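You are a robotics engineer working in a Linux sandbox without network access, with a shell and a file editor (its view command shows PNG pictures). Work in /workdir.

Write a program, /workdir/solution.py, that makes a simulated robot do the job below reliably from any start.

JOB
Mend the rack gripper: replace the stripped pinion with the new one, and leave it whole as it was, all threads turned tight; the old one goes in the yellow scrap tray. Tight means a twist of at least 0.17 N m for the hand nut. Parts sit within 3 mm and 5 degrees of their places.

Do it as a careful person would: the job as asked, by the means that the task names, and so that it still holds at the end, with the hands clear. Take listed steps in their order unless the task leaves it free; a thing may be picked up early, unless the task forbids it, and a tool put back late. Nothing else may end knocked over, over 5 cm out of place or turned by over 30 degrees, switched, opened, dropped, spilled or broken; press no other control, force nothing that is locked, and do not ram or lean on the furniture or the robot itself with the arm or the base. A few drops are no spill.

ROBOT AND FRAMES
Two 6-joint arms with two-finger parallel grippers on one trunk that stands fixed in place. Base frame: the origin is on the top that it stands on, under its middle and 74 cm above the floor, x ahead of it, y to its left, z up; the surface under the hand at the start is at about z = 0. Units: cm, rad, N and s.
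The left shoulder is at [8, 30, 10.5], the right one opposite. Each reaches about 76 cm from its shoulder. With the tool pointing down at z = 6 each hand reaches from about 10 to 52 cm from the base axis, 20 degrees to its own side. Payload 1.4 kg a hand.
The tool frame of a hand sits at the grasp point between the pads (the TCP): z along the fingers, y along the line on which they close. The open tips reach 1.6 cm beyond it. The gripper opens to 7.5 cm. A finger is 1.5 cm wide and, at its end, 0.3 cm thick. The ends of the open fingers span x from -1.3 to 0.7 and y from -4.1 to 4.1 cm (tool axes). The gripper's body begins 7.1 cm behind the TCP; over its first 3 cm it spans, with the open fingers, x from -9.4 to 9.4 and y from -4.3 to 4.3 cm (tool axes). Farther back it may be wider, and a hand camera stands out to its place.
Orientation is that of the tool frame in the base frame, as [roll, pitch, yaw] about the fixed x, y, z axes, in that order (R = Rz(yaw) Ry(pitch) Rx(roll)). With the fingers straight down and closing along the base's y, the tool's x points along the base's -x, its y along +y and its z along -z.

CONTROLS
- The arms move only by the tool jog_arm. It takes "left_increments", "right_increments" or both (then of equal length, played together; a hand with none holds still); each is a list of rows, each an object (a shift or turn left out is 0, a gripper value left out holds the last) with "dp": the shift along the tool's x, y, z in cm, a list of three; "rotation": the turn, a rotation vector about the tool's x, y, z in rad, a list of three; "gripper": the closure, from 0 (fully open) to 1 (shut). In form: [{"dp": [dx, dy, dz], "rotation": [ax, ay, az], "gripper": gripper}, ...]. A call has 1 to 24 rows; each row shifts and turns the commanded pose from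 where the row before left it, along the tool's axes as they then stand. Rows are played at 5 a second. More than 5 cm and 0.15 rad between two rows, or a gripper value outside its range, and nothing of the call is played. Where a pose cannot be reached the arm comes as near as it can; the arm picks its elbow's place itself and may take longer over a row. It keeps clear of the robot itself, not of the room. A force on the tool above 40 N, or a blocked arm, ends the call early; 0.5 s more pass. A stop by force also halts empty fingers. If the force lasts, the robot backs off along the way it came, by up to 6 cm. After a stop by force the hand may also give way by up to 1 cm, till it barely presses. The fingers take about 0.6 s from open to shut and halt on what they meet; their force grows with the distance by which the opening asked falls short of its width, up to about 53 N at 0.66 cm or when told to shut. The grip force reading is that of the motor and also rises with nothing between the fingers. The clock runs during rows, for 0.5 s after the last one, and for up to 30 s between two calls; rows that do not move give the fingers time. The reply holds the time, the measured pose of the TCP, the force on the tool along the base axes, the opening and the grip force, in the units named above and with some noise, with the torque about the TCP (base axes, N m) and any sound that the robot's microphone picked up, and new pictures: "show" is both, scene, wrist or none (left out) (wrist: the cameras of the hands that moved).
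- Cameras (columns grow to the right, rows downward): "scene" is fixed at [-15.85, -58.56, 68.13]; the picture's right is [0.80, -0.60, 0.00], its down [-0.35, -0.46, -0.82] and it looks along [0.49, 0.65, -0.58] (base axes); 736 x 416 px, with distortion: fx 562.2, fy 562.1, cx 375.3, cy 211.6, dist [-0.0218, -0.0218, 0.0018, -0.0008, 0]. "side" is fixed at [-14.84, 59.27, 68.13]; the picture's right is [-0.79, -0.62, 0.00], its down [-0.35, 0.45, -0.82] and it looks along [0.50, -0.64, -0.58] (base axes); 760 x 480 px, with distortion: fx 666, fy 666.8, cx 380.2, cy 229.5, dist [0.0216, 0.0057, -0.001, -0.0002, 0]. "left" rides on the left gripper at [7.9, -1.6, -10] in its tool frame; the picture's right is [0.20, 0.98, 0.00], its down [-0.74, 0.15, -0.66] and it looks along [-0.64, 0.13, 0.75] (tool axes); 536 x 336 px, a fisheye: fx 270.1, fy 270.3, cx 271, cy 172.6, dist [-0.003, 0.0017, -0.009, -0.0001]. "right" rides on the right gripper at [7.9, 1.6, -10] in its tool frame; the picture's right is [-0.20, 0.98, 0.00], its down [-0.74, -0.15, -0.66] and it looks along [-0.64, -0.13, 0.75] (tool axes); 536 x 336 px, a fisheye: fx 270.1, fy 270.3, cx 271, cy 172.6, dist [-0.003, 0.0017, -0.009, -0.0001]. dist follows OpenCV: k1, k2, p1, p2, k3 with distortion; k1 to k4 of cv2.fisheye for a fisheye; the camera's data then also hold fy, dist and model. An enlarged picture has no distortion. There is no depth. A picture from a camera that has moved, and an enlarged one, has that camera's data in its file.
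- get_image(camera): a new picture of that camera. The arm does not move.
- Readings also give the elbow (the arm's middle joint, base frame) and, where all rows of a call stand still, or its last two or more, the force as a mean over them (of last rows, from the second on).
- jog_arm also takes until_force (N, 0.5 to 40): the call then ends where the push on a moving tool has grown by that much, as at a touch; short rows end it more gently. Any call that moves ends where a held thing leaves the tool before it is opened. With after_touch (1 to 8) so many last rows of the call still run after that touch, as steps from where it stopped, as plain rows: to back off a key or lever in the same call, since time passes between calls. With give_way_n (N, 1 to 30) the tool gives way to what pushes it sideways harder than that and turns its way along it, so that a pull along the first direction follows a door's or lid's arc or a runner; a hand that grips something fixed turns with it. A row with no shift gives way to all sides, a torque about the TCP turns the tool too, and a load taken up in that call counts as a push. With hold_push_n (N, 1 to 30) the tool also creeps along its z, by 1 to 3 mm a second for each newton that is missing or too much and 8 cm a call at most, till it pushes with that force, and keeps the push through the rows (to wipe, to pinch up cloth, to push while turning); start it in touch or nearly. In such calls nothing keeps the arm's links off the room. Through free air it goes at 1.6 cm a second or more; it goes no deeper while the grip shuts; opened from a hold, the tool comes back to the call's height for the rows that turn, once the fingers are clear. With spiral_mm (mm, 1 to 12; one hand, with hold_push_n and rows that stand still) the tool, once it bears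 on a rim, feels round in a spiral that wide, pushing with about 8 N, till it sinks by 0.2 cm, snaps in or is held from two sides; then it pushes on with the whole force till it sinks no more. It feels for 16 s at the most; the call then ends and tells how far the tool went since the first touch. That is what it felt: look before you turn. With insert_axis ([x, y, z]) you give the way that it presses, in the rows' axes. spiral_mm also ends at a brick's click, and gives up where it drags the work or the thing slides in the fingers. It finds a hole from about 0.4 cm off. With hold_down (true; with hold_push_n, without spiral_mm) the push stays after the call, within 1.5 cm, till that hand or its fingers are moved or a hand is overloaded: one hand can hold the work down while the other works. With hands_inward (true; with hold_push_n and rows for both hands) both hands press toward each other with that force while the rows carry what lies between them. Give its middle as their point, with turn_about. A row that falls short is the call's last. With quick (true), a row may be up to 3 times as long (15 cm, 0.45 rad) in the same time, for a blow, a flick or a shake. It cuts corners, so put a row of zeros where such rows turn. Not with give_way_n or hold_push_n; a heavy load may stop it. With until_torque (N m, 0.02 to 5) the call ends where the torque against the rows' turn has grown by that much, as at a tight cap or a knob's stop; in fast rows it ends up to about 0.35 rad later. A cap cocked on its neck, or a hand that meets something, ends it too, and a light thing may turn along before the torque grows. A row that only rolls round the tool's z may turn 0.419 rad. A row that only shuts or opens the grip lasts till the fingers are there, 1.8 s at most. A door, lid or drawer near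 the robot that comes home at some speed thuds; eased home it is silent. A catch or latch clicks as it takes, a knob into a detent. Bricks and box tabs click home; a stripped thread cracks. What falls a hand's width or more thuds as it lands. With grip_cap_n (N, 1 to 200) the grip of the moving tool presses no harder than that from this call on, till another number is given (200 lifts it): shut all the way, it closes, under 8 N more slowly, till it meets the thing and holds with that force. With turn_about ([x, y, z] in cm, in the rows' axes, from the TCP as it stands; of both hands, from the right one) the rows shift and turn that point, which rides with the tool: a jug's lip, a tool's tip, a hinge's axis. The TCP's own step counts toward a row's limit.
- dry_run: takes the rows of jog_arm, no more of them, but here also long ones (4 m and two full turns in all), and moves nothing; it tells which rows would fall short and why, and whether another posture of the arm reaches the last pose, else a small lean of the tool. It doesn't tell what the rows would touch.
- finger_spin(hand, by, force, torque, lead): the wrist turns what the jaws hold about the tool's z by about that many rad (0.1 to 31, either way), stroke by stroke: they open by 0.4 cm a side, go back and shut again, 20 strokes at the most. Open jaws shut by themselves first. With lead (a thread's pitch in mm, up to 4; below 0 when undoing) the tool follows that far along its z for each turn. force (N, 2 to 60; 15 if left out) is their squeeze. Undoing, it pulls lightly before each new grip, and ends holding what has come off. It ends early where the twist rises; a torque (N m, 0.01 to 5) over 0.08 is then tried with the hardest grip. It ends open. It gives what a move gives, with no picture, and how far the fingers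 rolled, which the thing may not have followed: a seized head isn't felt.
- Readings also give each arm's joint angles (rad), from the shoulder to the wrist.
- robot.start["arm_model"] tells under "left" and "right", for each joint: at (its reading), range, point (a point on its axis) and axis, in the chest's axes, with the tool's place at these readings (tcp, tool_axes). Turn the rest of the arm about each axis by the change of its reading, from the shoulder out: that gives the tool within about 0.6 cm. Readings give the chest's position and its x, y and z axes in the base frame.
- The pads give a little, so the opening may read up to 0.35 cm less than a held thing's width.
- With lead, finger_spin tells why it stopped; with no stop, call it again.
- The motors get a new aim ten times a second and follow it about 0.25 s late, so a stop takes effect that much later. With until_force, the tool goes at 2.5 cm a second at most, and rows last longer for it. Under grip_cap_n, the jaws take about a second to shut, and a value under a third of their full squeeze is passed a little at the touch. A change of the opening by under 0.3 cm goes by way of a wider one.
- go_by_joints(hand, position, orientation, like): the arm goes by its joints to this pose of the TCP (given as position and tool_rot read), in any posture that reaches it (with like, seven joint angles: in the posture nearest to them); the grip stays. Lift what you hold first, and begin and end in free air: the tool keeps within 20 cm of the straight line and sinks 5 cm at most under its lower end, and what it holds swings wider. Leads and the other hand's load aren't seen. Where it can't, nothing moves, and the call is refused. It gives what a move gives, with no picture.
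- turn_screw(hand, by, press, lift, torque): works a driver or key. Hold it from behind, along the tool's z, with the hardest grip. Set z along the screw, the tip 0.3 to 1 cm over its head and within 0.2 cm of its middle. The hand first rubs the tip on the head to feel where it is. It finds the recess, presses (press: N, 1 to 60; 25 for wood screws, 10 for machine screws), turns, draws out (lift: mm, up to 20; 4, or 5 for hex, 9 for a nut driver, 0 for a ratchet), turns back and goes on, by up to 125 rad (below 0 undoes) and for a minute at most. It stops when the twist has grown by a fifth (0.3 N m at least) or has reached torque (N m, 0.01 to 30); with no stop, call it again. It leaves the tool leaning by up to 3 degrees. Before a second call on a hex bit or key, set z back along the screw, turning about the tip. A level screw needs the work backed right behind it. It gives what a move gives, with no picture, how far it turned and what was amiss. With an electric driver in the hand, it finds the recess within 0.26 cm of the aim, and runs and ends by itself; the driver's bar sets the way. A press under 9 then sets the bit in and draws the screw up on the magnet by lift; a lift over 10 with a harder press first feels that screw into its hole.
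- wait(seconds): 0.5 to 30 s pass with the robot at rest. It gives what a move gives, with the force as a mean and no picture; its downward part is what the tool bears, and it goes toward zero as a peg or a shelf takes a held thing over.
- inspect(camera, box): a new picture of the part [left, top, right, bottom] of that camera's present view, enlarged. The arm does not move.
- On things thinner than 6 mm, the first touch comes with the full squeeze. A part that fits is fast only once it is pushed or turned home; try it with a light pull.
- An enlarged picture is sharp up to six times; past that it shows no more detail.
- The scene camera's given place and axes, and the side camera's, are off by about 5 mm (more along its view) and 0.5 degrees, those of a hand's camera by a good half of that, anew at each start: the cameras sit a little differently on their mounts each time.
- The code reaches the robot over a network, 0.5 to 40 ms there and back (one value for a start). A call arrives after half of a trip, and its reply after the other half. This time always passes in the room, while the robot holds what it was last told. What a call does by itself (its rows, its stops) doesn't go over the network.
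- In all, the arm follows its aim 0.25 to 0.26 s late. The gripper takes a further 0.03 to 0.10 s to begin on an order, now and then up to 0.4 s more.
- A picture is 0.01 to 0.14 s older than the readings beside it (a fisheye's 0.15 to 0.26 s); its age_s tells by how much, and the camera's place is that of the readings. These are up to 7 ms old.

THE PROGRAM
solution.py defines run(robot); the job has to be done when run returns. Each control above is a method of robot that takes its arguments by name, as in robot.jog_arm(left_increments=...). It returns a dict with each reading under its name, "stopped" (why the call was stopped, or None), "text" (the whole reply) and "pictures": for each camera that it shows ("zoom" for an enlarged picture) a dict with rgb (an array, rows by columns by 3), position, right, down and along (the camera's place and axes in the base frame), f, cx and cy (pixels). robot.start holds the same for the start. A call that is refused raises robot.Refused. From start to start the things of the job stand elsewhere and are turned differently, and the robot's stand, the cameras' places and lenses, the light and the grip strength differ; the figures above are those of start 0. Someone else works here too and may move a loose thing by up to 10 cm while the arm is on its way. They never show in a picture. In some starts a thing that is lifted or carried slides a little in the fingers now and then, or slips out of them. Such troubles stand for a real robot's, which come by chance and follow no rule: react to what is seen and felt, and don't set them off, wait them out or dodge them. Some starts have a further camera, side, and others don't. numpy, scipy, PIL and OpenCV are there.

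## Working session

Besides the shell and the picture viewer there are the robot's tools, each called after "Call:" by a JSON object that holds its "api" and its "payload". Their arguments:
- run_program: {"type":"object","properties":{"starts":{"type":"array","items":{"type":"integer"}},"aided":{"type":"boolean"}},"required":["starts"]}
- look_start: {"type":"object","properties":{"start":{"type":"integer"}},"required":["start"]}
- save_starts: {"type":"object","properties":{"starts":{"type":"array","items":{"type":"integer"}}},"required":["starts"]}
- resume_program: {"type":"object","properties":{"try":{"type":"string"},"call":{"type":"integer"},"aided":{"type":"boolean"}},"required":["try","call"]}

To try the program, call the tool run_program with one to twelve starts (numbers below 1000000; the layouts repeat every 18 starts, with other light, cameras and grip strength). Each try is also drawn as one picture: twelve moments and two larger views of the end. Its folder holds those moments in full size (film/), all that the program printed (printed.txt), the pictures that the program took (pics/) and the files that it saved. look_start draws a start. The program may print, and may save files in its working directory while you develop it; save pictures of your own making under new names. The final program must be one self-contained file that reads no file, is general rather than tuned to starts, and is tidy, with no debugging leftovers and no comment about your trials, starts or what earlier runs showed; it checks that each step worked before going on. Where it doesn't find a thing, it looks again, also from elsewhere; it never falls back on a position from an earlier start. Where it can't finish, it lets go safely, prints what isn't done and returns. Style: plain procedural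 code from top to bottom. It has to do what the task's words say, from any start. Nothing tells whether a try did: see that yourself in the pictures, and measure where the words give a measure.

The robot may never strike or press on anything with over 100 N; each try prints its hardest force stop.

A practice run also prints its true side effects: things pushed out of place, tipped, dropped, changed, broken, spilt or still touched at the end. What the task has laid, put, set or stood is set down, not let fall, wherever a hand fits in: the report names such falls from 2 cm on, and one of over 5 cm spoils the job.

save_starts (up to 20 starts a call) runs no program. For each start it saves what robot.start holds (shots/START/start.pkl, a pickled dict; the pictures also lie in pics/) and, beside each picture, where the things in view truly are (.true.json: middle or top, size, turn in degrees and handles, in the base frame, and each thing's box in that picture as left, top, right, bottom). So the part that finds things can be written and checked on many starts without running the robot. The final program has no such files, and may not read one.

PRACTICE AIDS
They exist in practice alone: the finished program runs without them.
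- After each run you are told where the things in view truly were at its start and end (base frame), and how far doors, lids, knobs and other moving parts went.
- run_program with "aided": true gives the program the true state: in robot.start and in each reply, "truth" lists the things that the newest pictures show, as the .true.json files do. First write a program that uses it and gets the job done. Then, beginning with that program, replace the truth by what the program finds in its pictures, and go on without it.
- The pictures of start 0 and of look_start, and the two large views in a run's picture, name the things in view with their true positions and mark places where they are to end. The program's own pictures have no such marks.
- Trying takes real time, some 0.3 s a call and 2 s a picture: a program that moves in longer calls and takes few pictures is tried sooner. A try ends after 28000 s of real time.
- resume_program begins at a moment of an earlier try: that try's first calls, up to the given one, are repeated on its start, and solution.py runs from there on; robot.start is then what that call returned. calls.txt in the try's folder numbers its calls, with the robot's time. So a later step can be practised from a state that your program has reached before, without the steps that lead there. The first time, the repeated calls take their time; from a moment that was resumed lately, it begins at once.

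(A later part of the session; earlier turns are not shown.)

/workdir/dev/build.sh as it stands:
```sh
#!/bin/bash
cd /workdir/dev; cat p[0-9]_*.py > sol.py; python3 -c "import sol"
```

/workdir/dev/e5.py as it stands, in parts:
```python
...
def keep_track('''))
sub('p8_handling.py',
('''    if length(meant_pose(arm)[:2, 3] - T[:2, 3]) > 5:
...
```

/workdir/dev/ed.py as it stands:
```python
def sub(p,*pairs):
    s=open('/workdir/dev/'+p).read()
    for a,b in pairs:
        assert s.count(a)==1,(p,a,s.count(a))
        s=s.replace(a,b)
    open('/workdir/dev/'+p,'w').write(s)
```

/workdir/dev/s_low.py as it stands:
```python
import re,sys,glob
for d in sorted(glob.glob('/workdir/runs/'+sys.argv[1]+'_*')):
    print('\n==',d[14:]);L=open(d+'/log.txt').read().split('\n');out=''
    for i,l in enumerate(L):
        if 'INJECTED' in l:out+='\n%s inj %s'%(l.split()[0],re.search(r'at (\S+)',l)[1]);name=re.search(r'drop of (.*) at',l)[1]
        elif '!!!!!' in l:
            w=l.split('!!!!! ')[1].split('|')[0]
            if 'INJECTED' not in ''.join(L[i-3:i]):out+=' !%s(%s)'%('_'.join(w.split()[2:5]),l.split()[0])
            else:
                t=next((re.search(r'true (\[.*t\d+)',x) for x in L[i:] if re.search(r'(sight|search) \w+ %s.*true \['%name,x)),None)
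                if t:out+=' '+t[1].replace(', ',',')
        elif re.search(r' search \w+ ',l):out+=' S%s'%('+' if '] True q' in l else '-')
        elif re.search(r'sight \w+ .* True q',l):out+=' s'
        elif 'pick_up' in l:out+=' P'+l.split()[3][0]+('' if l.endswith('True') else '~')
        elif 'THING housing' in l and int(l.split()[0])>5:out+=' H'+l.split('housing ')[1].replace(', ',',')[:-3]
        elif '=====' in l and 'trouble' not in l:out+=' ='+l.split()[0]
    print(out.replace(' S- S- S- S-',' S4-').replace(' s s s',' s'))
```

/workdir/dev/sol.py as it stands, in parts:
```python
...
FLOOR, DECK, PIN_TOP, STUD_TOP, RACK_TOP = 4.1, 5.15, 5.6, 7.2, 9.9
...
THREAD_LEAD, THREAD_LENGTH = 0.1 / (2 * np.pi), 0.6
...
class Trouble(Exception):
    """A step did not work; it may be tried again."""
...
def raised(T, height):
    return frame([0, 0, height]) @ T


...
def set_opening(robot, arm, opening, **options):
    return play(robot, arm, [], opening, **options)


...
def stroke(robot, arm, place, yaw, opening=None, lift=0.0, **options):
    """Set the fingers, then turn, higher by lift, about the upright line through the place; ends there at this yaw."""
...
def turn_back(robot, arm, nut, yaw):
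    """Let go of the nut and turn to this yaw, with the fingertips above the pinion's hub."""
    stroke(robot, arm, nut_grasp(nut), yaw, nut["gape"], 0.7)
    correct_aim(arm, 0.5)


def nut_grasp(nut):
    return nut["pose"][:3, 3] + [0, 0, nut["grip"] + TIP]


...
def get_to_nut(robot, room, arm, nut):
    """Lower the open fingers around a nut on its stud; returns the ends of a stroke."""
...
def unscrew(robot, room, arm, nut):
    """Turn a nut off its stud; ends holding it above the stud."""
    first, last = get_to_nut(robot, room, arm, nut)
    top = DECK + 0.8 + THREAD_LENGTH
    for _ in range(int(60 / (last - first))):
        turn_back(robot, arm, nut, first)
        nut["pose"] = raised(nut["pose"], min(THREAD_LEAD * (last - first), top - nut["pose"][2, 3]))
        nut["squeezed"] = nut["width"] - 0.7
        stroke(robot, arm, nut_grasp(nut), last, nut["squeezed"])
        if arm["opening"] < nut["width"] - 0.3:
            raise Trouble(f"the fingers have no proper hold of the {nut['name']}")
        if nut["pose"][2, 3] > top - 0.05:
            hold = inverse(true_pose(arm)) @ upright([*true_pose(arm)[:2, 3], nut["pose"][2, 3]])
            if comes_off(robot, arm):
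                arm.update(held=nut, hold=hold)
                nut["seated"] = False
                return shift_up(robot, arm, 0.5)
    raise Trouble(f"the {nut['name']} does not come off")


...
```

```bash
cd /workdir; cp dev/old/v27/sol.py solution.py; cd dev; python - <<'E'
from ed import sub
sub('p8_handling.py',('''    """Turn a nut off its stud; ends holding it above the stud."""
    first, last = get_to_nut(robot, room, arm, nut)
    top = DECK + 0.8 + THREAD_LENGTH
    for _ in range(int(60 / (last - first))):
        turn_back(robot, arm, nut, first)
        nut["pose"] = raised(nut["pose"], min(THREAD_LEAD * (last - first), top - nut["pose"][2, 3]))
        nut["squeezed"] = nut["width"] - 0.7
        stroke(robot, arm, nut_grasp(nut), last, nut["squeezed"])
        if arm["opening"] < nut["width"] - 0.3:
            raise Trouble(f"the fingers have no proper hold of the {nut['name']}")
        if nut["pose"][2, 3] > top - 0.05:
''','''    """Turn a nut off its stud; ends holding it above the stud. Near the top it is pulled before it is turned on."""
    first, last = get_to_nut(robot, room, arm, nut)
    top = DECK + 0.8 + THREAD_LENGTH
    slack = 0.05 if nut["pose"][2, 3] < DECK + 0.85 else 0.25
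    nut["squeezed"] = nut["width"] - 0.7
    for strokes in range(int(60 / (last - first))):
        if strokes or nut["pose"][2, 3] < top - slack:
            turn_back(robot, arm, nut, first)
            nut["pose"] = raised(nut["pose"], min(THREAD_LEAD * (last - first), top - nut["pose"][2, 3]))
            stroke(robot, arm, nut_grasp(nut), last, nut["squeezed"])
        else:
            set_opening(robot, arm, nut["squeezed"])
        if arm["opening"] < nut["width"] - 0.3:
            raise Trouble(f"the fingers have no proper hold of the {nut['name']}")
        if nut["pose"][2, 3] >= top - slack:
'''))
E
cd ..; bash dev/build.sh; cat dev/p2_shapes.py; awk '$1>=262 && $1<=310' runs/041_start7/log.txt | grep -v "dry\|best_fit\|RACKS" | cut -c1-230 | head -70
```

```text
# ---------------------------------------------------------------- shapes of the things

def body_shape():
    edges = [rectangle(4.4, 7.6, DECK), rectangle(4.4, 7.6, 3.6, 0.5), rectangle(2.32, 7.23, DECK),
             rectangle(5.52, 8.58, 0.56, 0.5)]
    edges += [circle(x, 0, STUD_TOP, 0.2, 8) for x in (-STUD_X, STUD_X)]
    solids = [block((-4.4, 4.4), (-7.6, 7.6), (3.6, FLOOR))]
    for side in (-1, 1):
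        solids += [block((side * 2.32, side * 4.4), (-7.6, 7.6), (3.6, DECK)),
                   block((-4.4, 4.4), (side * 7.23, side * 7.6), (3.6, DECK))]
    return np.vstack(edges), solids


def rack_shape(teeth=True):
    """The rack on the +x side, with its finger at +y and a gap between two teeth at y = 0."""
    edges = [segment((x, y, 5.6), (x, y, 9.6), 0.4) for x in (-0.865, 0.865) for y in (5.17, 6.38)]
    edges += [segment((x, 5.4, 9.86), (x, 6.2, 9.86)) for x in (-0.865, 0.865)]
    edges.append(segment((-0.6, 6.38, 9.86), (0.6, 6.38, 9.86)))
    if teeth:
        edges.append(segment((1.75, -2.8, 5.14), (2.25, -2.8, 5.14), 0.15))
        edges += [segment((1.25, y + side * 0.066, 5.14), (1.69, y + side * 0.223, 5.14), 0.22)
                  for y in (np.arange(-4, 6) + 0.5) * TOOTH_PITCH for side in (-1, 1)]
    solids = [block((-0.865, 0.865), (5.17, 6.38), (FLOOR, 9.86)), block((-0.75, 0.75), (4.95, 5.3), (7.4, 9.7))]
    return np.vstack(edges), solids


def nut_shape():
    edges = [circle(0, 0, 1.3, 1.172, 48), circle(0, 0, 1.3, 0.336, 20), circle(0, 0, 0.44, 1.2, 48),
             circle(0, 0, 0, 0.7, 30), circle(0, 0, 0, 0.336, 20)]
    return np.vstack(edges), [drum(0, 0, (0.44, 1.3), 1.19), drum(0, 0, (0, 0.44), 0.7)]


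def cover_shape():
    """The cover is clear, so it hides nothing."""
    edges = [rectangle(4.39, 2.795, z) for z in (0.02, 0.78)]
    edges += [circle(x, 0, z, radius, count) for z in (0.02, 0.78)
              for x, radius, count in ((-STUD_X, 0.37, 12), (0, 0.88, 24), (STUD_X, 0.37, 12))]
    return np.vstack(edges), []


def hub_shape():
    edges = [circle(0, 0, 2.4, 0.7, 30), circle(0, 0, 2.4, 0.333, 20), circle(0, 0, 2.3, 0.8, 30),
             circle(0, 0, 0, 0.333, 20)]
    return np.vstack(edges), [drum(0, 0, (0, 1), 1.66), np.r_[drum(0, 0, (0, 2.3), 0.8), drum(0, 0, [2.4], 0.7)]]


def pinion_shape():
    flank = [(1.2, 0.146), (1.4, 0.134), (1.58, 0.061)]
    tooth = [segment((a[0], side * a[1], z), (b[0], side * b[1], z), 0.1)
             for a, b in zip(flank, flank[1:]) for side in (-1, 1) for z in (0, 1)]
    tooth += [segment((1.6, -0.03, z), (1.6, 0.03, z)) for z in (0, 1)]
    return joined([hub_shape()] + [placed(upright([0, 0, 0], yaw), (np.vstack(tooth), [])) for yaw in YAWS])


def finger_shape(opening):
    edges, solids = [], []
    for side in (-1, 1):
        at = np.array([0, side * opening / 2, 0])
        mirror = np.array([1, side, 1])
        for a, b in (((0.66, 0.243, 1.2), (0.666, 0.545, -0.5)), ((0.698, 0.655, -1.3), (0.707, 1.779, -4)),
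                     ((-1.6, -0.047, 0), (-3.82, 0.069, -2.5)), ((0.49, 0.08, TIP), (0.49, 0.2, TIP))):
            edges.append(segment(at + mirror * a, at + mirror * b, 0.06 if a[2] == TIP else 0.15))
        tip = np.r_[block((0.72, -0.7), (-0.03, 0.28), [1.68]), block((0.75, -2.7), (-0.03, 0.72), [-1.2])]
        root = np.r_[tip[4:], block((0.8, -8), (-0.03, 3.2), [-7])]
        solids += [at + mirror * tip, at + mirror * root]
    return np.vstack(edges), solids


def hand_points(opening):
    """Points on the underside of the fingers, the gripper's body and its camera (tool axes)."""
    half = opening / 2
    points = [block(np.linspace(0.7, back, 4), (-half - thick, half + thick, -half, half), [z])
              for z, back, thick in ((TIP, -0.6, 0.25), (0, -1.7, 0.5), (-1.3, -2.8, 0.7), (-2.6, -3.9, 1.2),
                                     (-4, -5.2, 1.8), (-5.5, -6.6, 2.2))]
    points += [block(np.linspace(-9.4, 1.5, 6), np.linspace(-5, 5, 5), [-7]), block((4, 6, 8, 9.6), (-3, 0, 3), [-8.5])]
    return np.vstack(points)


def new_part(name, colour, place):
    """A part with its place in the housing. It looks the same again after a turn by its period, if it is not round.

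    The fingers open to its gape and grip it across its width, with their tips at grip above its foot. Each of its
    round sides has a radius and two heights.
    """
    part = {"name": name, "colour": colour, "place": frame(place), "seated": True, "lost": False}
    if colour == "blue":
        part.update(shape=nut_shape(), outline=np.r_[drum(0, 0, (0.44, 1.3), 1.25), drum(0, 0, [0], 0.7)],
                    sides=[(1.2, 0.44, 1.3), (0.7, 0, 0.44)], width=2.25, gape=3.55, grip=0.25, period=0)
    elif colour == "tinted":
        part.update(shape=cover_shape(), outline=np.vstack([rectangle(4.4, 2.8, z, 0.8)[:, :3] for z in (0, 0.8)]),
                    sides=[], width=5.5, gape=6.25, grip=0.15, period=np.pi)
    else:
        part.update(shape=pinion_shape(), outline=np.r_[drum(0, 0, (0, 1), 1.6), drum(0, 0, [2.4], 0.8)],
                    sides=[(0.8, 1, 2.3)], width=1.5, gape=2.8, grip=1.3, period=2 * np.pi / TEETH)
    return dict(part, height=part["outline"][:, 2].max(), radius=length(part["outline"][:, :2]).max())


262   474     glide left [19.22 -0.49  4.47] y-76.4 t179.9 err [ 0.01 -0.12  0.02  0.28 -0.02 -0.29] F[0.0, -0.6, 0.1] Mz0.03 o1.47 g41.5
263   475     glide left [19.22 -0.49  3.97] y-76.4 t179.9 err [-0.02 -0.11 -0.01  0.34 -0.   -0.35] F[-1.0, 1.1, 0.8] Mz0.01 o1.47 g41.8
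264   476     glide left [19.22 -0.49  3.47] y-76.4 t179.9 err [ 0.04 -0.13  0.08  0.35 -0.06 -0.29] F[-0.7, 0.4, 1.1] Mz-0.01 o1.47 g41.8
265   477     glide left [19.22 -0.49  2.97] y-76.4 t179.9 err [ 0.02 -0.13  0.2   0.35 -0.06 -0.29] F[-0.6, -0.7, 3.7] Mz0.04 o1.47 g41.4
266   479     glide left [19.22 -0.49  2.47] y-76.4 t179.9 err [ 0.02 -0.13  0.68  0.35 -0.06 -0.29] F[-0.6, -0.9, 6.7] Mz0.01 o1.47 g41.2
267   480     glide left [19.22 -0.49  3.1 ] y-76.4 t179.9 err [ 0.05 -0.11  0.11  0.25 -0.14 -0.23] F[1.1, -1.7, 0.8] Mz0.0 o1.47 g41.1
269   482     glide left [19.22 -0.49  5.05] y-76.4 t179.9 err [-0.01  0.14 -0.28  0.51  0.04 -0.29] F[0.2, 0.4, -1.0] Mz0.01 o2.78 g0.1
270   482   sight left stripped pinion True q0.69 c0.96 [19.27 -0.41  0.29] y-73.2 t0.0 true [19.3, -0.5, 1.2] y-164 t0
270   482 ===== take_off stripped pinion real 892
270   482 pick_up left stripped pinion 0.4 True
271   485     arrive left [19.27 -0.41  6.49] y-73.2 t180.0 err [ 0.15 -0.06 -0.02 -0.1   0.08  0.23]
272   485   sight left stripped pinion True q0.71 c0.96 [19.32 -0.45  0.24] y-73.2 t0.0 true [19.3, -0.5, 1.2] y-164 t0
273   488     arrive left [19.32 -0.45  4.94] y-73.2 t180.0 err [ 0.01 -0.06  0.03  0.14  0.27  0.06]
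274   488   sight left stripped pinion True q0.72 c0.96 [19.32 -0.44  0.21] y-73.1 t0.0 true [19.3, -0.5, 1.2] y-164 t0
275   491     glide left [19.32 -0.44  3.11] y-73.2 t180.0 err [ 0.    0.05 -0.02  0.04  0.24  0.06] F[-0.6, -0.7, 1.5] Mz0.02 o2.78 g0.0
277   493     glide left [19.32 -0.44  3.91] y-73.2 t180.0 err [ 0.04  0.26 -0.15  0.47  0.01  0.  ] F[0.4, -1.1, -1.5] Mz-0.01 o1.47 g41.8
279   497 INJECTED drop of stripped pinion at 3.7 [25.94, 2.84, 14.21]
279   497 !!!!! the stripped pinion slipped out of the fingers | nuts [19.5, 5.0, 0.7] y-73 t0; [19.5, 10.1, 0.7] y-125 t0 | cover [10.7, 9.3, 0.4] y-90 t0 | old [13.0, 3.6, 1.2] y80 t124 | new [29.7, 20.4, 1.2] y-108 t0
279   497 ===== trouble real 912
283   498   sight scene stripped pinion False q0.18 c0.96 [13.6  4.   0. ] y-0.0 t0.0 true [13.0, 3.6, 1.2] y80 t124
284   498   sight side stripped pinion False q0.17 c0.96 [13.6  3.6  0. ] y-0.0 t0.0 true [13.0, 3.6, 1.2] y80 t124
285   502     travel left [23.69  6.27 15.5 ] y-53.3 t180.0 err [-0.13  0.14  0.01 -0.26  0.12  0.  ]
288   503   sight left stripped pinion False q0.21 c0.96 [13.6  3.6  0. ] y-0.0 t0.0 true [13.0, 3.6, 1.2] y80 t124
289   503   bearings q0.77 [ 0.04 -0.1  -0.06  0.36 -0.31  0.45] err [-0.15  0.07  0.02 -0.17  0.19  0.  ]
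290   503     noted False [29.39  4.7   3.66] y-2.8 t10.4 off place [ 0.27 -0.51 -0.44]
290   503   sight left stripped pinion False q0.27 c0.96 [29.13  5.21  4.1 ] y0.9 t0.0 true [13.0, 3.6, 1.2] y80 t124
291   503   search left stripped pinion [13.6  3.2  1. ] True q0.54 [14.11  3.68  1.83] y6.3 t124.4 False true [13.0, 3.6, 1.2] y80 t124 10s
291   503 pick_up left stripped pinion 0.4 False
293   520     arrive left [11.17  5.75  6.06] y-11.1 t151.8 err [ 0.18 -0.06  0.09  0.21 -0.1   0.24]
294   520   sight left stripped pinion True q0.59 c1.00 [14.15  3.73  2.44] y-7.2 t132.8 true [13.0, 3.6, 1.2] y80 t124
295   532     arrive left [13.72  3.64  5.82] y11.2 t168.8 err [ 0.01 -0.08  0.13 -0.37 -0.32  0.24]
296   532   sight left stripped pinion True q0.55 c1.00 [14.12  3.78  1.91] y-8.5 t123.7 true [13.0, 3.6, 1.2] y80 t124
297   544     arrive left [11.59  5.26  4.86] y-10.9 t152.2 err [ 0.04  0.03 -0.03  0.27  0.03 -0.21]
298   544   sight left stripped pinion True q0.67 c1.00 [14.21  3.62  2.18] y-7.6 t123.6 true [13.0, 3.6, 1.2] y80 t124
299   552     arrive left [11.66  5.09  5.11] y-9.9 t151.6 err [ 0.11  0.    0.04 -0.12 -0.19  0.03]
300   552   sight left stripped pinion True q0.68 c1.00 [14.18  3.59  2.16] y-8.0 t123.5 true [13.0, 3.6, 1.2] y80 t124
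301   560     glide left [12.38  3.87  2.48] y-9.9 t151.7 err [-0.13 -0.11  0.17 -0.18  0.11 -0.02] F[-1.0, -1.3, 2.0] Mz0.03 o2.78 g0.0
303   562     glide left [12.38  3.87  3.28] y-9.9 t151.7 err [-0.17  0.24 -0.29 -0.16  0.34  0.1 ] F[-0.7, 0.2, -0.6] Mz0.03 o1.89 g58.0
303   562 spot stripped pinion [19.2 -0.4  0. ] y0.9 t0.0
305   570     travel left [18.98 -0.42  5.85] y-175.4 t143.9 err [-0.17 -0.01 -0.04 -0.58  0.05 -0.2 ]
306   570   hold True q0.62 [-0.79  0.09  0.34  2.63  0.72 -1.81] [17.53 -0.64  3.34] y-174.0 t71.4 true [18.8, -0.3, 3.2] y-71 t72
307   573     glide left [18.98 -0.42  5.25] y-175.4 t143.9 err [-0.12  0.01 -0.15  0.33  0.11 -0.1 ] F[0.8, 0.8, 0.2] Mz0.01 o1.89 g58.5
308   574     glide left [18.98 -0.42  4.75] y-175.4 t143.9 err [-0.12 -0.08 -0.01  0.43  0.12 -0.04] F[-1.1, -0.4, 0.8] Mz0.02 o1.89 g58.1
309   575     glide left [18.98 -0.42  4.25] y-175.4 t143.9 err [-0.12 -0.11  0.23  0.34  0.06 -0.16] F[0.5, 0.5, 3.0] Mz0.0 o1.89 g58.1
310   576     glide left [18.98 -0.42  3.75] y-175.4 t143.9 err [-0.03 -0.13  0.72  0.18 -0.53 -0.12] F[-1.0, -0.4, 3.9] Mz0.0 o1.89 g58.1
```

```bash
cd /workdir; awk '$1>=311 && $1<=420' runs/041_start7/log.txt | grep -v "dry\|best_fit\|RACKS\|travel\|arrive\|bearings" | sed 's/| nuts.*| old/| old/' | cut -c1-200 | head -90; python dev/s_low.py 041 | head -80
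```

```text
311   577     glide left [18.98 -0.42  4.42] y-175.4 t143.9 err [ 0.01 -0.09  0.13  0.24 -0.58 -0.2 ] F[0.0, 0.0, -0.8] Mz0.05 o1.89 g58.8
313   580     glide left [18.98 -0.42  6.31] y-175.4 t143.9 err [ 0.05  0.07 -0.01  0.52 -0.56 -0.18] F[-0.2, 0.9, -0.6] Mz0.01 o2.78 g0.1
314   580   sight left stripped pinion False q0.17 c1.00 [17.73 -0.69  2.07] y-174.0 t70.7 true [20.3, -0.4, 1.3] y-106 t121
317   580   sight scene stripped pinion False q0.17 c1.00 [20.  -0.4  0. ] y-0.0 t0.0 true [20.3, -0.4, 1.3] y-106 t121
318   580   sight side stripped pinion False q0.19 c1.00 [20.4 -0.8  0. ] y-0.0 t0.0 true [20.3, -0.4, 1.3] y-106 t121
322   588   sight left stripped pinion False q0.22 c1.00 [20.4 -0.4  0. ] y-0.0 t0.0 true [20.3, -0.4, 1.3] y-106 t121
323   588   search left stripped pinion [20.4 -0.4  1. ] True q0.47 [19.62 -0.27  1.98] y0.6 t121.4 False true [20.3, -0.4, 1.3] y-106 t121 16s
323   588 pick_up left stripped pinion 0.4 False
326   605   sight left stripped pinion True q0.56 c1.00 [19.51 -0.42  2.1 ] y-14.4 t119.7 true [20.3, -0.4, 1.3] y-106 t121
328   614   sight left stripped pinion True q0.62 c1.00 [19.48 -0.47  2.14] y-14.9 t120.1 true [20.3, -0.4, 1.3] y-106 t121
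329   623     glide left [20.96 -0.27  2.26] y-172.6 t174.1 err [-0.03 -0.   -0.08 -0.09 -0.26 -0.36] F[0.7, -0.2, 0.3] Mz-0.01 o2.81 g0.0
330   624 !!!!! the fingers have no proper hold of the stripped pinion | old [20.4, -0.4, 1.3] y-109 t122 | new [29.7, 20.4, 1.2] y-108 t0
330   624 ===== trouble real 1115
332   628     glide left [20.96 -0.27 13.  ] y-172.6 t174.1 err [ 0.    0.18 -0.23  0.4   0.21 -0.44] F[-1.3, -0.4, -2.0] Mz0.0 o3.31 g0.1
335   628   sight scene stripped pinion False q0.16 c1.00 [20.4 -0.   0. ] y-0.0 t0.0 true [20.4, -0.3, 1.2] y-108 t124
336   628   sight side stripped pinion False q0.17 c1.00 [20.4 -0.4  0. ] y-0.0 t0.0 true [20.4, -0.3, 1.2] y-108 t124
340   636   sight left stripped pinion False q0.19 c1.00 [20.4 -0.4  0. ] y-0.0 t0.0 true [20.4, -0.3, 1.2] y-108 t124
341   636   search left stripped pinion [20.4 -0.4  1. ] True q0.50 [19.68  0.03  2.01] y-16.4 t123.5 False true [20.4, -0.3, 1.2] y-108 t124 9s
341   636 pick_up left stripped pinion 0.4 False
344   649   sight left stripped pinion True q0.47 c0.91 [19.66 -0.24  1.98] y-16.0 t123.3 true [20.4, -0.3, 1.2] y-108 t124
346   658   sight left stripped pinion True q0.51 c0.90 [19.59 -0.27  2.02] y-15.7 t123.3 true [20.4, -0.3, 1.2] y-108 t124
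347   666     glide left [20.92 -0.34  2.03] y-2.8 t168.3 err [ 0.02  0.03  0.16  0.16 -0.11  0.08] F[-1.1, -0.1, 0.8] Mz0.01 o2.83 g0.1
348   667 !!!!! the fingers have no proper hold of the stripped pinion | old [20.3, -0.3, 1.2] y-101 t122 | new [29.7, 20.4, 1.2] y-108 t0
348   667 ===== trouble real 1182
350   671     glide left [20.92 -0.34 13.  ] y-2.8 t168.3 err [ 0.01  0.27 -0.33  0.74 -0.08 -0.28] F[0.1, 0.1, -1.1] Mz-0.03 o3.29 g0.0
353   671   sight scene stripped pinion False q0.16 c0.90 [20.4 -0.   0. ] y-0.0 t0.0 true [20.3, -0.5, 1.2] y-103 t124
354   671   sight side stripped pinion False q0.19 c0.90 [20.4 -0.8  0. ] y-0.0 t0.0 true [20.3, -0.5, 1.2] y-103 t124
358   678   sight left stripped pinion False q0.16 c0.90 [20.  -0.4  0. ] y-0.0 t0.0 true [20.3, -0.5, 1.2] y-103 t124
359   678   search left stripped pinion [20.  -0.4  1. ] False q0.23 [19.59 -0.27  2.02] y-15.7 t123.3 False true [20.3, -0.5, 1.2] y-103 t124 9s
360   678     noted False [26.73 -1.18  6.5 ] y105.9 t116.6 off place [-2.4  -6.39  2.4 ]
360   678   search left stripped pinion [30.4 -3.2  1. ] False q0.06 [19.59 -0.27  2.02] y-15.7 t123.3 False true [20.3, -0.5, 1.2] y-103 t124 7s
363   689   sight left stripped pinion False q0.29 c0.38 [20.4 -0.4  0. ] y-0.0 t0.0 true [20.3, -0.5, 1.2] y-103 t124
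364   689   sight left stripped pinion False q0.26 c0.38 [ 28.  -26.4   0. ] y-0.0 t0.0 true [20.3, -0.5, 1.2] y-103 t124
365   689   search left stripped pinion [20.4 -0.4  1. ] True q0.51 [19.73 -0.43  1.75] y3.0 t123.0 False true [20.3, -0.5, 1.2] y-103 t124 13s
365   689 pick_up left stripped pinion 0.4 False
368   707   sight left stripped pinion True q0.54 c1.00 [19.46 -0.49  2.12] y2.9 t122.4 true [20.3, -0.5, 1.2] y-103 t124
370   716   sight left stripped pinion False q0.24 c1.00 [19.46 -0.49  2.12] y2.9 t122.4 true [20.3, -0.5, 1.2] y-103 t124
373   716   sight scene stripped pinion False q0.21 c1.00 [20.  -0.4  0. ] y-0.0 t0.0 true [20.3, -0.5, 1.2] y-103 t124
374   716   sight side stripped pinion False q0.16 c1.00 [20.  -1.2  0. ] y-0.0 t0.0 true [20.3, -0.5, 1.2] y-103 t124
378   724   sight left stripped pinion False q0.24 c1.00 [20.  -0.4  0. ] y-0.0 t0.0 true [20.3, -0.5, 1.2] y-103 t124
379   724   search left stripped pinion [20.  -0.4  1. ] False q0.21 [19.46 -0.49  2.12] y2.9 t122.4 False true [20.3, -0.5, 1.2] y-103 t124 5s
380   724     noted False [28.13  4.7   4.8 ] y49.3 t72.5 off place [-0.99 -0.5   0.7 ]
380   724   search left stripped pinion [30.   1.6  1. ] False q0.04 [19.46 -0.49  2.12] y2.9 t122.4 False true [20.3, -0.5, 1.2] y-103 t124 7s
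381   724     noted False [27.6  -1.67  5.67] y114.3 t115.2 off place [-1.52 -6.87  1.57]
381   724   search left stripped pinion [30.4 -2.4  1. ] False q0.09 [19.46 -0.49  2.12] y2.9 t122.4 False true [20.3, -0.5, 1.2] y-103 t124 7s
384   738   sight left stripped pinion False q0.28 c0.31 [20.4 -0.4  0. ] y-0.0 t0.0 true [20.3, -0.5, 1.2] y-103 t124
385   738   sight left stripped pinion False q0.18 c0.31 [ 30. -12.   0.] y-0.0 t0.0 true [20.3, -0.5, 1.2] y-103 t124
386   738   sight left stripped pinion False q0.30 c0.31 [ 26.8 -28.    0. ] y-0.0 t0.0 true [20.3, -0.5, 1.2] y-103 t124
387   738   search left stripped pinion [20.4 -0.4  1. ] True q0.58 [19.72 -0.46  1.79] y2.9 t123.2 False true [20.3, -0.5, 1.2] y-103 t124 11s
387   738 pick_up left stripped pinion 0.4 False
391   758   sight left stripped pinion True q0.42 c0.91 [19.62 -0.56  1.96] y3.3 t123.5 true [20.3, -0.5, 1.2] y-103 t124
393   769   sight left stripped pinion True q0.47 c0.91 [19.58 -0.57  1.99] y3.4 t123.6 true [20.3, -0.5, 1.2] y-103 t124
394   777     glide left [20.91 -0.53  1.99] y1.6 t168.6 err [ 0.06 -0.04  0.04 -0.08 -0.33 -0.35] F[0.6, -0.5, 1.8] Mz-0.04 o2.78 g0.1
395   778 !!!!! the fingers have no proper hold of the stripped pinion | old [20.3, -0.7, 1.3] y-99 t120 | new [29.7, 20.4, 1.2] y-108 t0
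395   778 ===== trouble real 1376
397   782     glide left [20.91 -0.53 13.  ] y1.6 t168.6 err [ 0.1   0.24 -0.4   0.44 -0.09 -0.37] F[0.0, 0.6, -1.4] Mz0.0 o3.24 g0.0
400   782   sight scene stripped pinion False q0.18 c0.91 [20.4 -0.4  0. ] y-0.0 t0.0 true [20.4, -0.8, 1.2] y-100 t124
401   782   sight side stripped pinion False q0.17 c0.91 [20.4 -1.2  0. ] y-0.0 t0.0 true [20.4, -0.8, 1.2] y-100 t124
405   788   sight left stripped pinion False q0.16 c0.91 [20.  -0.8  0. ] y-0.0 t0.0 true [20.4, -0.8, 1.2] y-100 t124
406   788   search left stripped pinion [20.  -0.8  1. ] False q0.23 [19.58 -0.57  1.99] y3.4 t123.6 False true [20.4, -0.8, 1.2] y-100 t124 5s
407   788     noted False [26.94 -1.34  6.16] y105.2 t115.8 off place [-2.19 -6.54  2.06]
407   788   search left stripped pinion [30.8 -3.2  1. ] False q0.04 [19.58 -0.57  1.99] y3.4 t123.6 False true [20.4, -0.8, 1.2] y-100 t124 7s
410   799   sight left stripped pinion False q0.26 c0.23 [20.4 -0.8  0. ] y-0.0 t0.0 true [20.4, -0.8, 1.2] y-100 t124
411   799   sight left stripped pinion False q0.27 c0.23 [ 26.8 -27.6   0. ] y-0.0 t0.0 true [20.4, -0.8, 1.2] y-100 t124
412   799   search left stripped pinion [20.4 -0.8  1. ] True q0.56 [19.73 -0.8   1.78] y5.4 t123.1 False true [20.4, -0.8, 1.2] y-100 t124 10s
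412   799 pick_up left stripped pinion 0.4 False
415   816   sight left stripped pinion True q0.43 c0.90 [19.65 -0.96  1.98] y5.7 t122.8 true [20.4, -0.8, 1.2] y-100 t124
417   825   sight left stripped pinion True q0.48 c0.90 [19.56 -0.99  2.01] y5.7 t122.8 true [20.4, -0.8, 1.2] y-100 t124
419   832   sight left stripped pinion True q0.51 c0.90 [19.59 -0.97  2.05] y5.9 t123.2 true [20.4, -0.8, 1.2] y-100 t124
420   841     glide left [20.92 -0.87  2.06] y4.2 t168.2 err [-0.19 -0.08  0.07 -0.23  0.36 -0.28] F[0.1, -1.0, 1.1] Mz0.03 o2.81 g0.2

== 041_start0
 s =23
59 inj 0.4 [25.0,6.8,7.1] y-147 t90; [32.3,5.0,6.6] y-90 t0 s S+ Pl~ s Pl s =112 Pl s s
123 inj 0.4 [22.0,-4.4,0.7] y28 t180; [32.3,5.0,6.6] y-90 t0 s Pl s =159 !have_no_proper(185) !have_no_proper(197)
214 inj 1.8 [-7.5,27.9,0.7] y-130 t180; [32.3,5.0,6.6] y-90 t0 s Pl !arm_did_not(229) Pl !arm_did_not(247) Pl !arm_did_not(265) Pl !arm_did_not(283) Pl !arm_did_not(301) Pl !arm_did_not(319) Pl !arm_did_not(337) =337 =339 H[29.0,4.9,3.6] y-90
376 inj 3.8 [-7.5,27.9,0.7] y-130 t180; [30.4,4.4,6.8] y91 t23 S+ Pl~ s Pl s =431 Pl s s
442 inj 0.5 [-7.5,27.9,0.7] y-130 t180; [31.3,3.4,6.6] y98 t0 S+ Pl~ s s Pl s =507 H[29.0,5.0,3.6] y-90 !arm_did_not(520)
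541 inj 0.2 [-7.5,27.9,0.7] y-130 t180; [31.6,6.8,7.1] y23 t90 S4- S+ Pl~ s s Pl s =622 Pl s
633 inj 3.7 [-7.5,27.9,0.7] y-130 t180; [29.9,0.9,5.3] y157 t90 S- S- S+ Pl~ s S- S- S+ Pl~ S- S- S+ Pr~

== 041_start13
 s =23 s =65 s =108 Pl s =132 Pr s =166 Pl s =197 Pl
208 inj 4.1 [26.7,3.5,6.4] y18 t3 s S- S+ Pl s =249 Pl s s
262 inj 1.9 [27.7,3.3,6.3] y48 t3 S- S+ Pl s =309 Pl
317 inj 0.0 [29.0,5.0,5.3] y113 t0 s Pl s =353 Pl s s
368 inj 0.1 [29.0,5.0,5.3] y61 t0 s =384 Pl
394 inj 2.0 [28.6,5.0,6.5] y60 t23 S+ Pl s =435 Pl s s
461 inj 1.9 [25.3,2.6,6.4] y15 t0 s s S- S+ Pl s =503 Pl
514 inj 4.1 [27.9,3.9,6.3] y69 t17 S- S+ Pl~ s Pl s =578 Pl s s
591 inj 3.9 [14.7,-5.5,1.2] y123 t121 S- S+ Pl~ s s !have_no_proper(617) S+ Pl~ s s !have_no_proper(646)

== 041_start17
 s =23
58 inj 3.3 [20.7,10.0,6.6] y-90 t0; [25.3,10.8,6.7] y-105 t5 S+ Pl~ s =96 Pl s s
109 inj 0.3 [20.7,10.0,6.6] y-90 t0; [26.4,11.6,7.1] y126 t90 S+ Pl~ s s Pl s =176 !arm_did_not(187) H[24.0,10.0,3.6] y-89 !arm_did_not(198) !arm_did_not(211) H[24.2,9.7,3.6] y-78 !arm_did_not(224) H[24.3,9.7,3.6] y-78 !arm_did_not(237) !arm_did_not(249) H[24.3,9.8,3.6] y-78 !arm_did_not(261) H[24.3,9.8,3.6] y-77 !arm_did_not(273) !arm_did_not(285) H[24.4,9.8,3.6] y-77 !arm_did_not(297) =297 =299 H[24.3,9.8,3.6] y-77 H[24.3,9.9,3.6] y-77 H[24.3,9.9,3.6] y-78
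330 inj 0.3 [22.0,10.7,7.1] y-14 t90; [27.5,10.6,7.2] y69 t0 S- S- S- S+ Pl~ s s !arm_did_not(366) !arm_did_not(368) !arm_did_not(370) !arm_did_not(372) !arm_did_not(374) !arm_did_not(376) !arm_did_not(378) !arm_did_not(380) !arm_did_not(382) =382 !arm_did_not(384) !arm_did_not(386) !arm_did_not(388) !arm_did_not(390) !arm_did_not(392) !arm_did_not(394) !arm_did_not(396) !arm_did_not(398) !arm_did_not(400) !arm_did_not(402) =402

== 041_start3
 s =23 s =75 H[24.1,0.0,3.6] y-90 H[24.2,-0.1,3.6] y-89 s =120 Pr s =145 Pr
159 inj 3.9 [24.7,-4.1,6.0] y89 t117 S- S- S+ Pr~ S- S+ Pr~ S- S+ Pl~ S- S+ Pl~ s S+ Pr~ S- S- S+ Pr~ S+ Pr~ S+ Pr~ !pinion_cannot_be(340) S+ Pr~ S- S+ Pr~ S4- S4- S4- S- S- S- !pinion_is_nowhere(494)

== 041_start5
 s =23 s =68 Pr s s
79 inj 0.2 [20.7,-5.0,7.2] y78 t0; [27.3,-5.0,6.6] y-90 t0 s s =91 !arm_did_not(101)
120 inj 0.3 [20.7,-5.0,7.2] y-50 t0; [27.3,-5.0,6.6] y-90 t0 s s !arm_did_not(141) !arm_did_not(153) !arm_did_not(165) s =192 Pr s s
201 inj 4.5 [14.9,-2.2,0.7] y126 t0; [27.3,-5.0,6.6] y-90 t0 s Pr s s H[23.9,-5.0,3.6] y-90 s =245 !arm_did_not(254) H[21.8,-1.2,3.6] y-8
273 inj 0.3 [19.3,-5.1,6.6] y-85 t0; [22.3,2.0,6.6] y-8 t0 s !hand's_camera_does(284) s S+ Pr s s =331 Pr s s
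340 inj 3.5 [17.9,-8.3,0.7] y-134 t0; [22.3,2.0,6.6] y-8 t0 s Pr s Pr~ s Pr s H[21.8,-1.3,3.6] y-8 s =391 !arm_did_not(401) !arm_did_not(411) !arm_did_not(423) !arm_did_not(433) !arm_did_not(445) !arm_did_not(457) !arm_did_not(469) !arm_did_not(481) H[21.8,-1.4,3.6] y-8 !arm_did_not(491)
508 inj 0.4 =508 =510 H[21.8,-1.3,3.6] y-8
546 inj 2.2 [21.4,-4.8,7.3] y167 t25; [22.6,-2.2,7.0] y136 t160 S+ Pr~ s =579 Pr s s
592 inj 1.0 [20.1,-0.3,6.6] y-151 t0; [22.7,-2.2,7.0] y134 t160 S+ Pr~ s Pr s s !nut_does_not(645) S+ Pr~ s s

== 041_start7
 s =25 s =71 s =117 Pl s =139 Pl
153 inj 2.2 [29.0,4.9,6.3] y-105 t6 s Pl s =186 Pl s s
195 inj 1.9 [26.0,2.7,6.4] y-142 t0 S+ Pl s =229 Pl
239 inj 0.1 [29.0,5.0,5.3] y-87 t0 s Pl s =270 Pl s s
279 inj 3.7 [13.0,3.6,1.2] y80 t124 S+ Pl~ s s S+ Pl~ s s !have_no_proper(330) S+ Pl~ s s !have_no_proper(348) S- S- S+ Pl~ s S- S- S- S+ Pl~ s s !have_no_proper(395) S- S- S+ Pl~ s !have_no_proper(421) S- S- S- S+ Pl~ s !have_no_proper(451) S4- S4- S- S+ Pl~ s s
```

```bash
cd /workdir; awk '$1>=345 && $1<=372' runs/041_start17/log.txt | grep -v "best_fit\|RACKS" | sed 's/| cover.*//' | cut -c1-250 | head -50; echo; awk '$1>=214 && $1<=232' runs/041_start0/log.txt | grep -v "best_fit\|RACKS" | sed 's/| cover.*//' | cut -c1-250 | head -40;  awk '$1>=510 && $1<=522' runs/041_start0/log.txt | grep -v "best_fit\|RACKS" | sed 's/| cover.*//' | cut -c1-250 | head -30
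```

```text
345   604     travel left [23.56 19.05 15.5 ] y-75.7 t176.7 err [ 0.11 -0.08  0.18 -0.26 -0.58  0.2 ]
347   604     noted False [30.66  3.36 -1.79] y1.6 t20.9 off place [10.28 -6.33 -7.74]
347   604   sight left near nut False q0.36 c1.00 [30.   5.2  0. ] y-0.0 t0.0 true [22.0, 10.7, 7.1] y-14 t90; [27.5, 10.6, 7.2] y69 t0
348   604     noted False [21.2  6.8  0. ] y-0.0 t0.0 off place [ 0.82 -2.89 -5.95]
348   604   sight left near nut False q0.00 c1.00 [21.2  6.8  0. ] y-0.0 t0.0 true [22.0, 10.7, 7.1] y-14 t90; [27.5, 10.6, 7.2] y69 t0
349   604   bearings q0.70 [ 0.15 -0.22 -0.02  0.06  0.23 -0.31] err [ 0.11 -0.08  0.18 -0.27 -0.58  0.2 ]
350   604     noted False [20.97 11.89  8.83] y-168.9 t173.4 off place [0.6  2.19 2.88]
350   604   sight left near nut False q0.28 c1.00 [20.38  9.69  5.95] y11.1 t0.0 true [22.0, 10.7, 7.1] y-14 t90; [27.5, 10.6, 7.2] y69 t0
351   604     noted True [21.17 10.6   7.13] y75.6 t90.5 off place [0.79 0.91 1.18]
351   604   search left near nut [21.6  6.   1. ] True q0.74 [21.17 10.6   7.13] y75.6 t90.5 False true [22.0, 10.7, 7.1] y-14 t90; [27.5, 10.6, 7.2] y69 t0 12s
353   604   tray spot 1.0 [ 18.67 -10.27   0.4 ] y-0.0 t0.0
353   604   tray spot 5.8 [ 21.12 -12.16   0.4 ] y-0.0 t0.0
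353   604 spot near nut [14.  10.4  0. ] y11.1 t0.0
353   604 pick_up left near nut 0.4 False
355   620     travel left [21.42 11.52 12.8 ] y-105.4 t170.5 err [-0.03 -0.08  0.06 -0.01  0.12 -0.24]
356   620   bearings q0.67 [-0.08  0.38  0.06  0.18  0.2   0.26] err [-0.03 -0.08  0.07 -0.02  0.12 -0.24]
357   624     arrive left [21.59 12.16 12.17] y-105.4 t170.5 err [ 0.09 -0.04  0.18 -0.27 -0.14  0.15]
358   624   bearings q0.65 [-0.12 -0.14 -0.03 -0.02  0.18 -0.36] err [ 0.09 -0.05  0.18 -0.27 -0.14  0.15]
359   624     noted True [21.15 10.62  7.15] y76.0 t90.6 off place [0.78 0.93 1.2 ]
359   624   sight left near nut True q0.85 c1.00 [21.15 10.62  7.15] y76.0 t90.6 true [22.0, 10.7, 7.1] y-14 t90; [27.5, 10.6, 7.2] y69 t0
360   628     arrive left [21.52 11.95 10.7 ] y-105.3 t170.4 err [ 0.1   0.03  0.04 -0.28 -0.08 -0.23]
361   628   bearings q0.70 [ 0.01 -0.01  0.   -0.08  0.03 -0.04] err [ 0.1   0.03  0.04 -0.28 -0.08 -0.23]
362   628     noted True [21.16 10.65  7.2 ] y76.2 t90.8 off place [0.78 0.95 1.25]
362   628   sight left near nut True q0.78 c1.00 [21.16 10.65  7.2 ] y76.2 t90.8 true [22.0, 10.7, 7.1] y-14 t90; [27.5, 10.6, 7.2] y69 t0
363   631     glide left [21.41 11.57  8.25] y-105.3 t170.2 err [-0.13  0.02 -0.2   0.7   0.18  0.16] F[0.5, -0.1, 1.4] Mz-0.06 o3.56 g0.0
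365   634     glide left [21.41 11.57 10.21] y-105.3 t170.2 err [-0.33  0.25 -0.43  0.94 -0.09  0.47] F[-0.4, 0.0, -1.8] Mz0.03 o2.21 g57.4
365   634 spot near nut [14.  10.4  0. ] y11.1 t0.0
366   639 TEXT left hand out of reach, approached as far as the arm can: ro (row 17: the arm would meet the robot's body; short by 2.0 cm and 0.0 rad)
366   639 !!!!! the left arm did not get there: out of reach | nuts [14.6, 10.1, 11.2] y-106 t45; [27.5, 10.6, 7.2] y69 t0 
366   639 ===== trouble real 1127
367   640     glide left [13.42 10.48 13.  ] y178.2 t144.1 err [ 0.09  0.22 -0.39  0.38 -0.34  0.12] F[0.6, -0.3, -1.6] Mz-0.01 o2.21 g57.6
367   640 spot near nut [14.  10.4  0. ] y11.1 t0.0
368   642 TEXT left hand out of reach, approached as far as the arm can: ro (row 2: the arm would meet the robot's body; short by 0.6 cm and 0.0 rad)
368   642 !!!!! the left arm did not get there: out of reach | nuts [14.7, 9.7, 11.2] y-107 t45; [27.5, 10.6, 7.2] y69 t0 
368   642 ===== trouble real 1131
369   643     glide left [13.64 10.08 13.  ] y177.7 t143.9 err [ 0.11  0.32 -0.43  1.06 -0.38 -0.  ] F[-1.4, 0.7, -1.0] Mz-0.02 o2.21 g58.6
369   643 spot near nut [14.  10.4  0. ] y11.1 t0.0
370   644 TEXT left hand out of reach, approached as far as the arm can: ro (row 2: the arm would meet the robot's body; short by 0.5 cm and 0.0 rad)
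370   644 !!!!! the left arm did not get there: out of reach | nuts [14.8, 9.7, 11.3] y-107 t45; [27.5, 10.6, 7.2] y69 t0 
370   644 ===== trouble real 1135
371   645     glide left [13.69 10.13 13.  ] y178.0 t143.9 err [ 0.02  0.3  -0.5   1.   -0.38  0.18] F[0.3, 0.4, -1.0] Mz-0.05 o2.21 g58.6
371   645 spot near nut [14.  10.4  0. ] y11.1 t0.0
372   646 TEXT left hand out of reach, approached as far as the arm can: ro (row 3: the arm would meet the robot's body; short by 1.5 cm and 0.0 rad)
372   646 !!!!! the left arm did not get there: out of reach | nuts [14.8, 10.0, 10.6] y-106 t45; [27.5, 10.6, 7.2] y69 t0 
372   646 ===== trouble real 1139

214   406 INJECTED drop of near nut at 1.8 [24.31, 4.68, 11.67]
214   406 !!!!! the near nut slipped out of the fingers | nuts [-7.5, 27.9, 0.7] y-130 t180; [32.3, 5.0, 6.6] y-90 t0 
214   406 ===== trouble real 722
216   408     glide left [23.77  4.7  13.  ] y28.0 t179.7 err [ 0.02  0.13 -0.33  0.15  0.22 -0.29] F[-1.4, 1.0, -1.6] Mz0.0 o2.29 g0.1
219   408   sight scene near nut True q0.59 c1.00 [-8.16 26.86 -0.83] y-0.0 t0.0 true [-7.5, 27.9, 0.7] y-130 t180; [32.3, 5.0, 6.6] y-90 t0
221   408   tray spot 3.0 [ 38.16 -22.8    0.4 ] y-0.0 t0.0
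221   408   tray spot -0.4 [21.8 -0.2  0.4] y-0.0 t0.0
221   408 spot near nut [19.2  4.8  0. ] y0.6 t0.0
222   408 TEXT left hand would fall short: row 9, 10 (row 9: the arm would  (row 9: the arm would meet the robot's body; short by 2.7 cm and 0.244 rad; another postur
222   408       dry False [-8.16 26.86  1.85] y-128.6 t180.0 r 14.5 roll 0.68
223   408       dry True [-8.16 26.86  1.85] y-102.9 t180.0 r 14.5 roll 1.13
223   408 pick_up left near nut 0.4 True
225   412 TEXT left hand would fall short: row 8, 9, 10 (row 8: the arm wou (row 8: the arm would meet the robot's body; short by 0.7 cm and 0.052 rad; another postur
225   412       dry False [-8.16 26.86  1.85] y-128.6 t180.0 r 14.5 roll 0.68
226   412       dry True [-8.16 26.86  1.85] y-102.9 t180.0 r 14.5 roll 1.13
227   412 TEXT left hand would fall short: row 8, 9, 10 (row 8: the arm wou (row 8: the arm would meet the robot's body; short by 0.7 cm and 0.052 rad; another postur
227   412       dry False [-8.16 26.86  1.85] y-128.6 t180.0 r 14.5 roll 0.68
228   412       dry True [-8.16 26.86  1.85] y-102.9 t180.0 r 14.5 roll 1.13
229   419 TEXT left hand out of reach, approached as far as the arm can: ro (row 24: the arm would meet the robot's body; short by 0.4 cm and 0.035 rad)
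229   419 !!!!! the left arm did not get there: out of reach | nuts [-7.5, 27.9, 0.7] y-130 t180; [32.3, 5.0, 6.6] y-90 t0 
229   419 ===== trouble real 746
231   421     glide left [-4.95 14.53 13.  ] y-47.4 t179.6 err [ 0.04  0.05 -0.23  0.03  0.13 -0.51] F[0.3, 0.6, -0.9] Mz-0.02 o4.3 g0.1
510   768     arrive left [32.08  4.97 10.15] y0.6 t180.0 err [ 0.12 -0.09  0.3  -0.18  0.11  0.21]
511   768   bearings q0.75 [-0.13  0.01  0.08  0.21 -0.3   0.07] err [ 0.12 -0.09  0.3  -0.18  0.11  0.21]
512   770     arrive left [32.08  4.97 10.15] y0.6 t180.0 err [-0.04  0.09 -0.37  0.    0.21 -0.29]
513   770   bearings q0.76 [ 0.01 -0.02  0.01  0.05 -0.09  0.06] err [-0.04  0.09 -0.37  0.01  0.21 -0.29]
514   773     arrive left [32.08  4.97 10.15] y0.6 t180.0 err [ 0.1  -0.2   0.21 -0.21 -0.3  -0.17]
515   773   bearings q0.74 [-0.01 -0.02  0.03 -0.05 -0.01  0.03] err [ 0.1  -0.2   0.21 -0.21 -0.3  -0.17]
516   775     arrive left [32.08  4.97 10.15] y0.6 t180.0 err [-0.01 -0.03 -0.18  0.31  0.01  0.25]
517   775   bearings q0.74 [ 0.01  0.01 -0.03 -0.03  0.09 -0.04] err [-0.01 -0.03 -0.19  0.31  0.01  0.25]
518   777     glide left [32.08  4.97  8.4 ] y0.6 t180.0 err [-0.01 -0.01 -0.04  0.16  0.1   0.22] F[0.5, -0.2, 0.8] Mz0.02 o3.52 g0.1
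519   780     stroke err [-0.04  0.07  0.    0.19 -0.19 -0.19] F[0.7, 0.3, 0.8] Mz0.02 o3.52 g0.1 [-7.5, 27.9, 0.7] y-130 t180; [32.3, 4.9, 7.2] y127 t0
520   783 THING housing [29.0, 5.0, 3.6] y-90 t0
520   783 STOPPED stopped in row 8 (left hand): the held thing left the tool; the commanded pose is now the measured one
520   783 !!!!! the left arm did not get there: stopped in row 8 (left hand): the held thing left the tool; the commanded pose is now the measured one | nuts [-7.5, 27.9, 0.7] y-130 t180; [32.3, 5.0, 7.2] y122 t0 
520   783 ===== trouble real 1336
522   785     glide left [32.11  3.38 13.  ] y-87.2 t176.6 err [-0.17  0.21  0.19  0.54 -0.24 -1.02] F[-0.4, 1.6, -0.3] Mz-0.03 o2.35 g0.1
```

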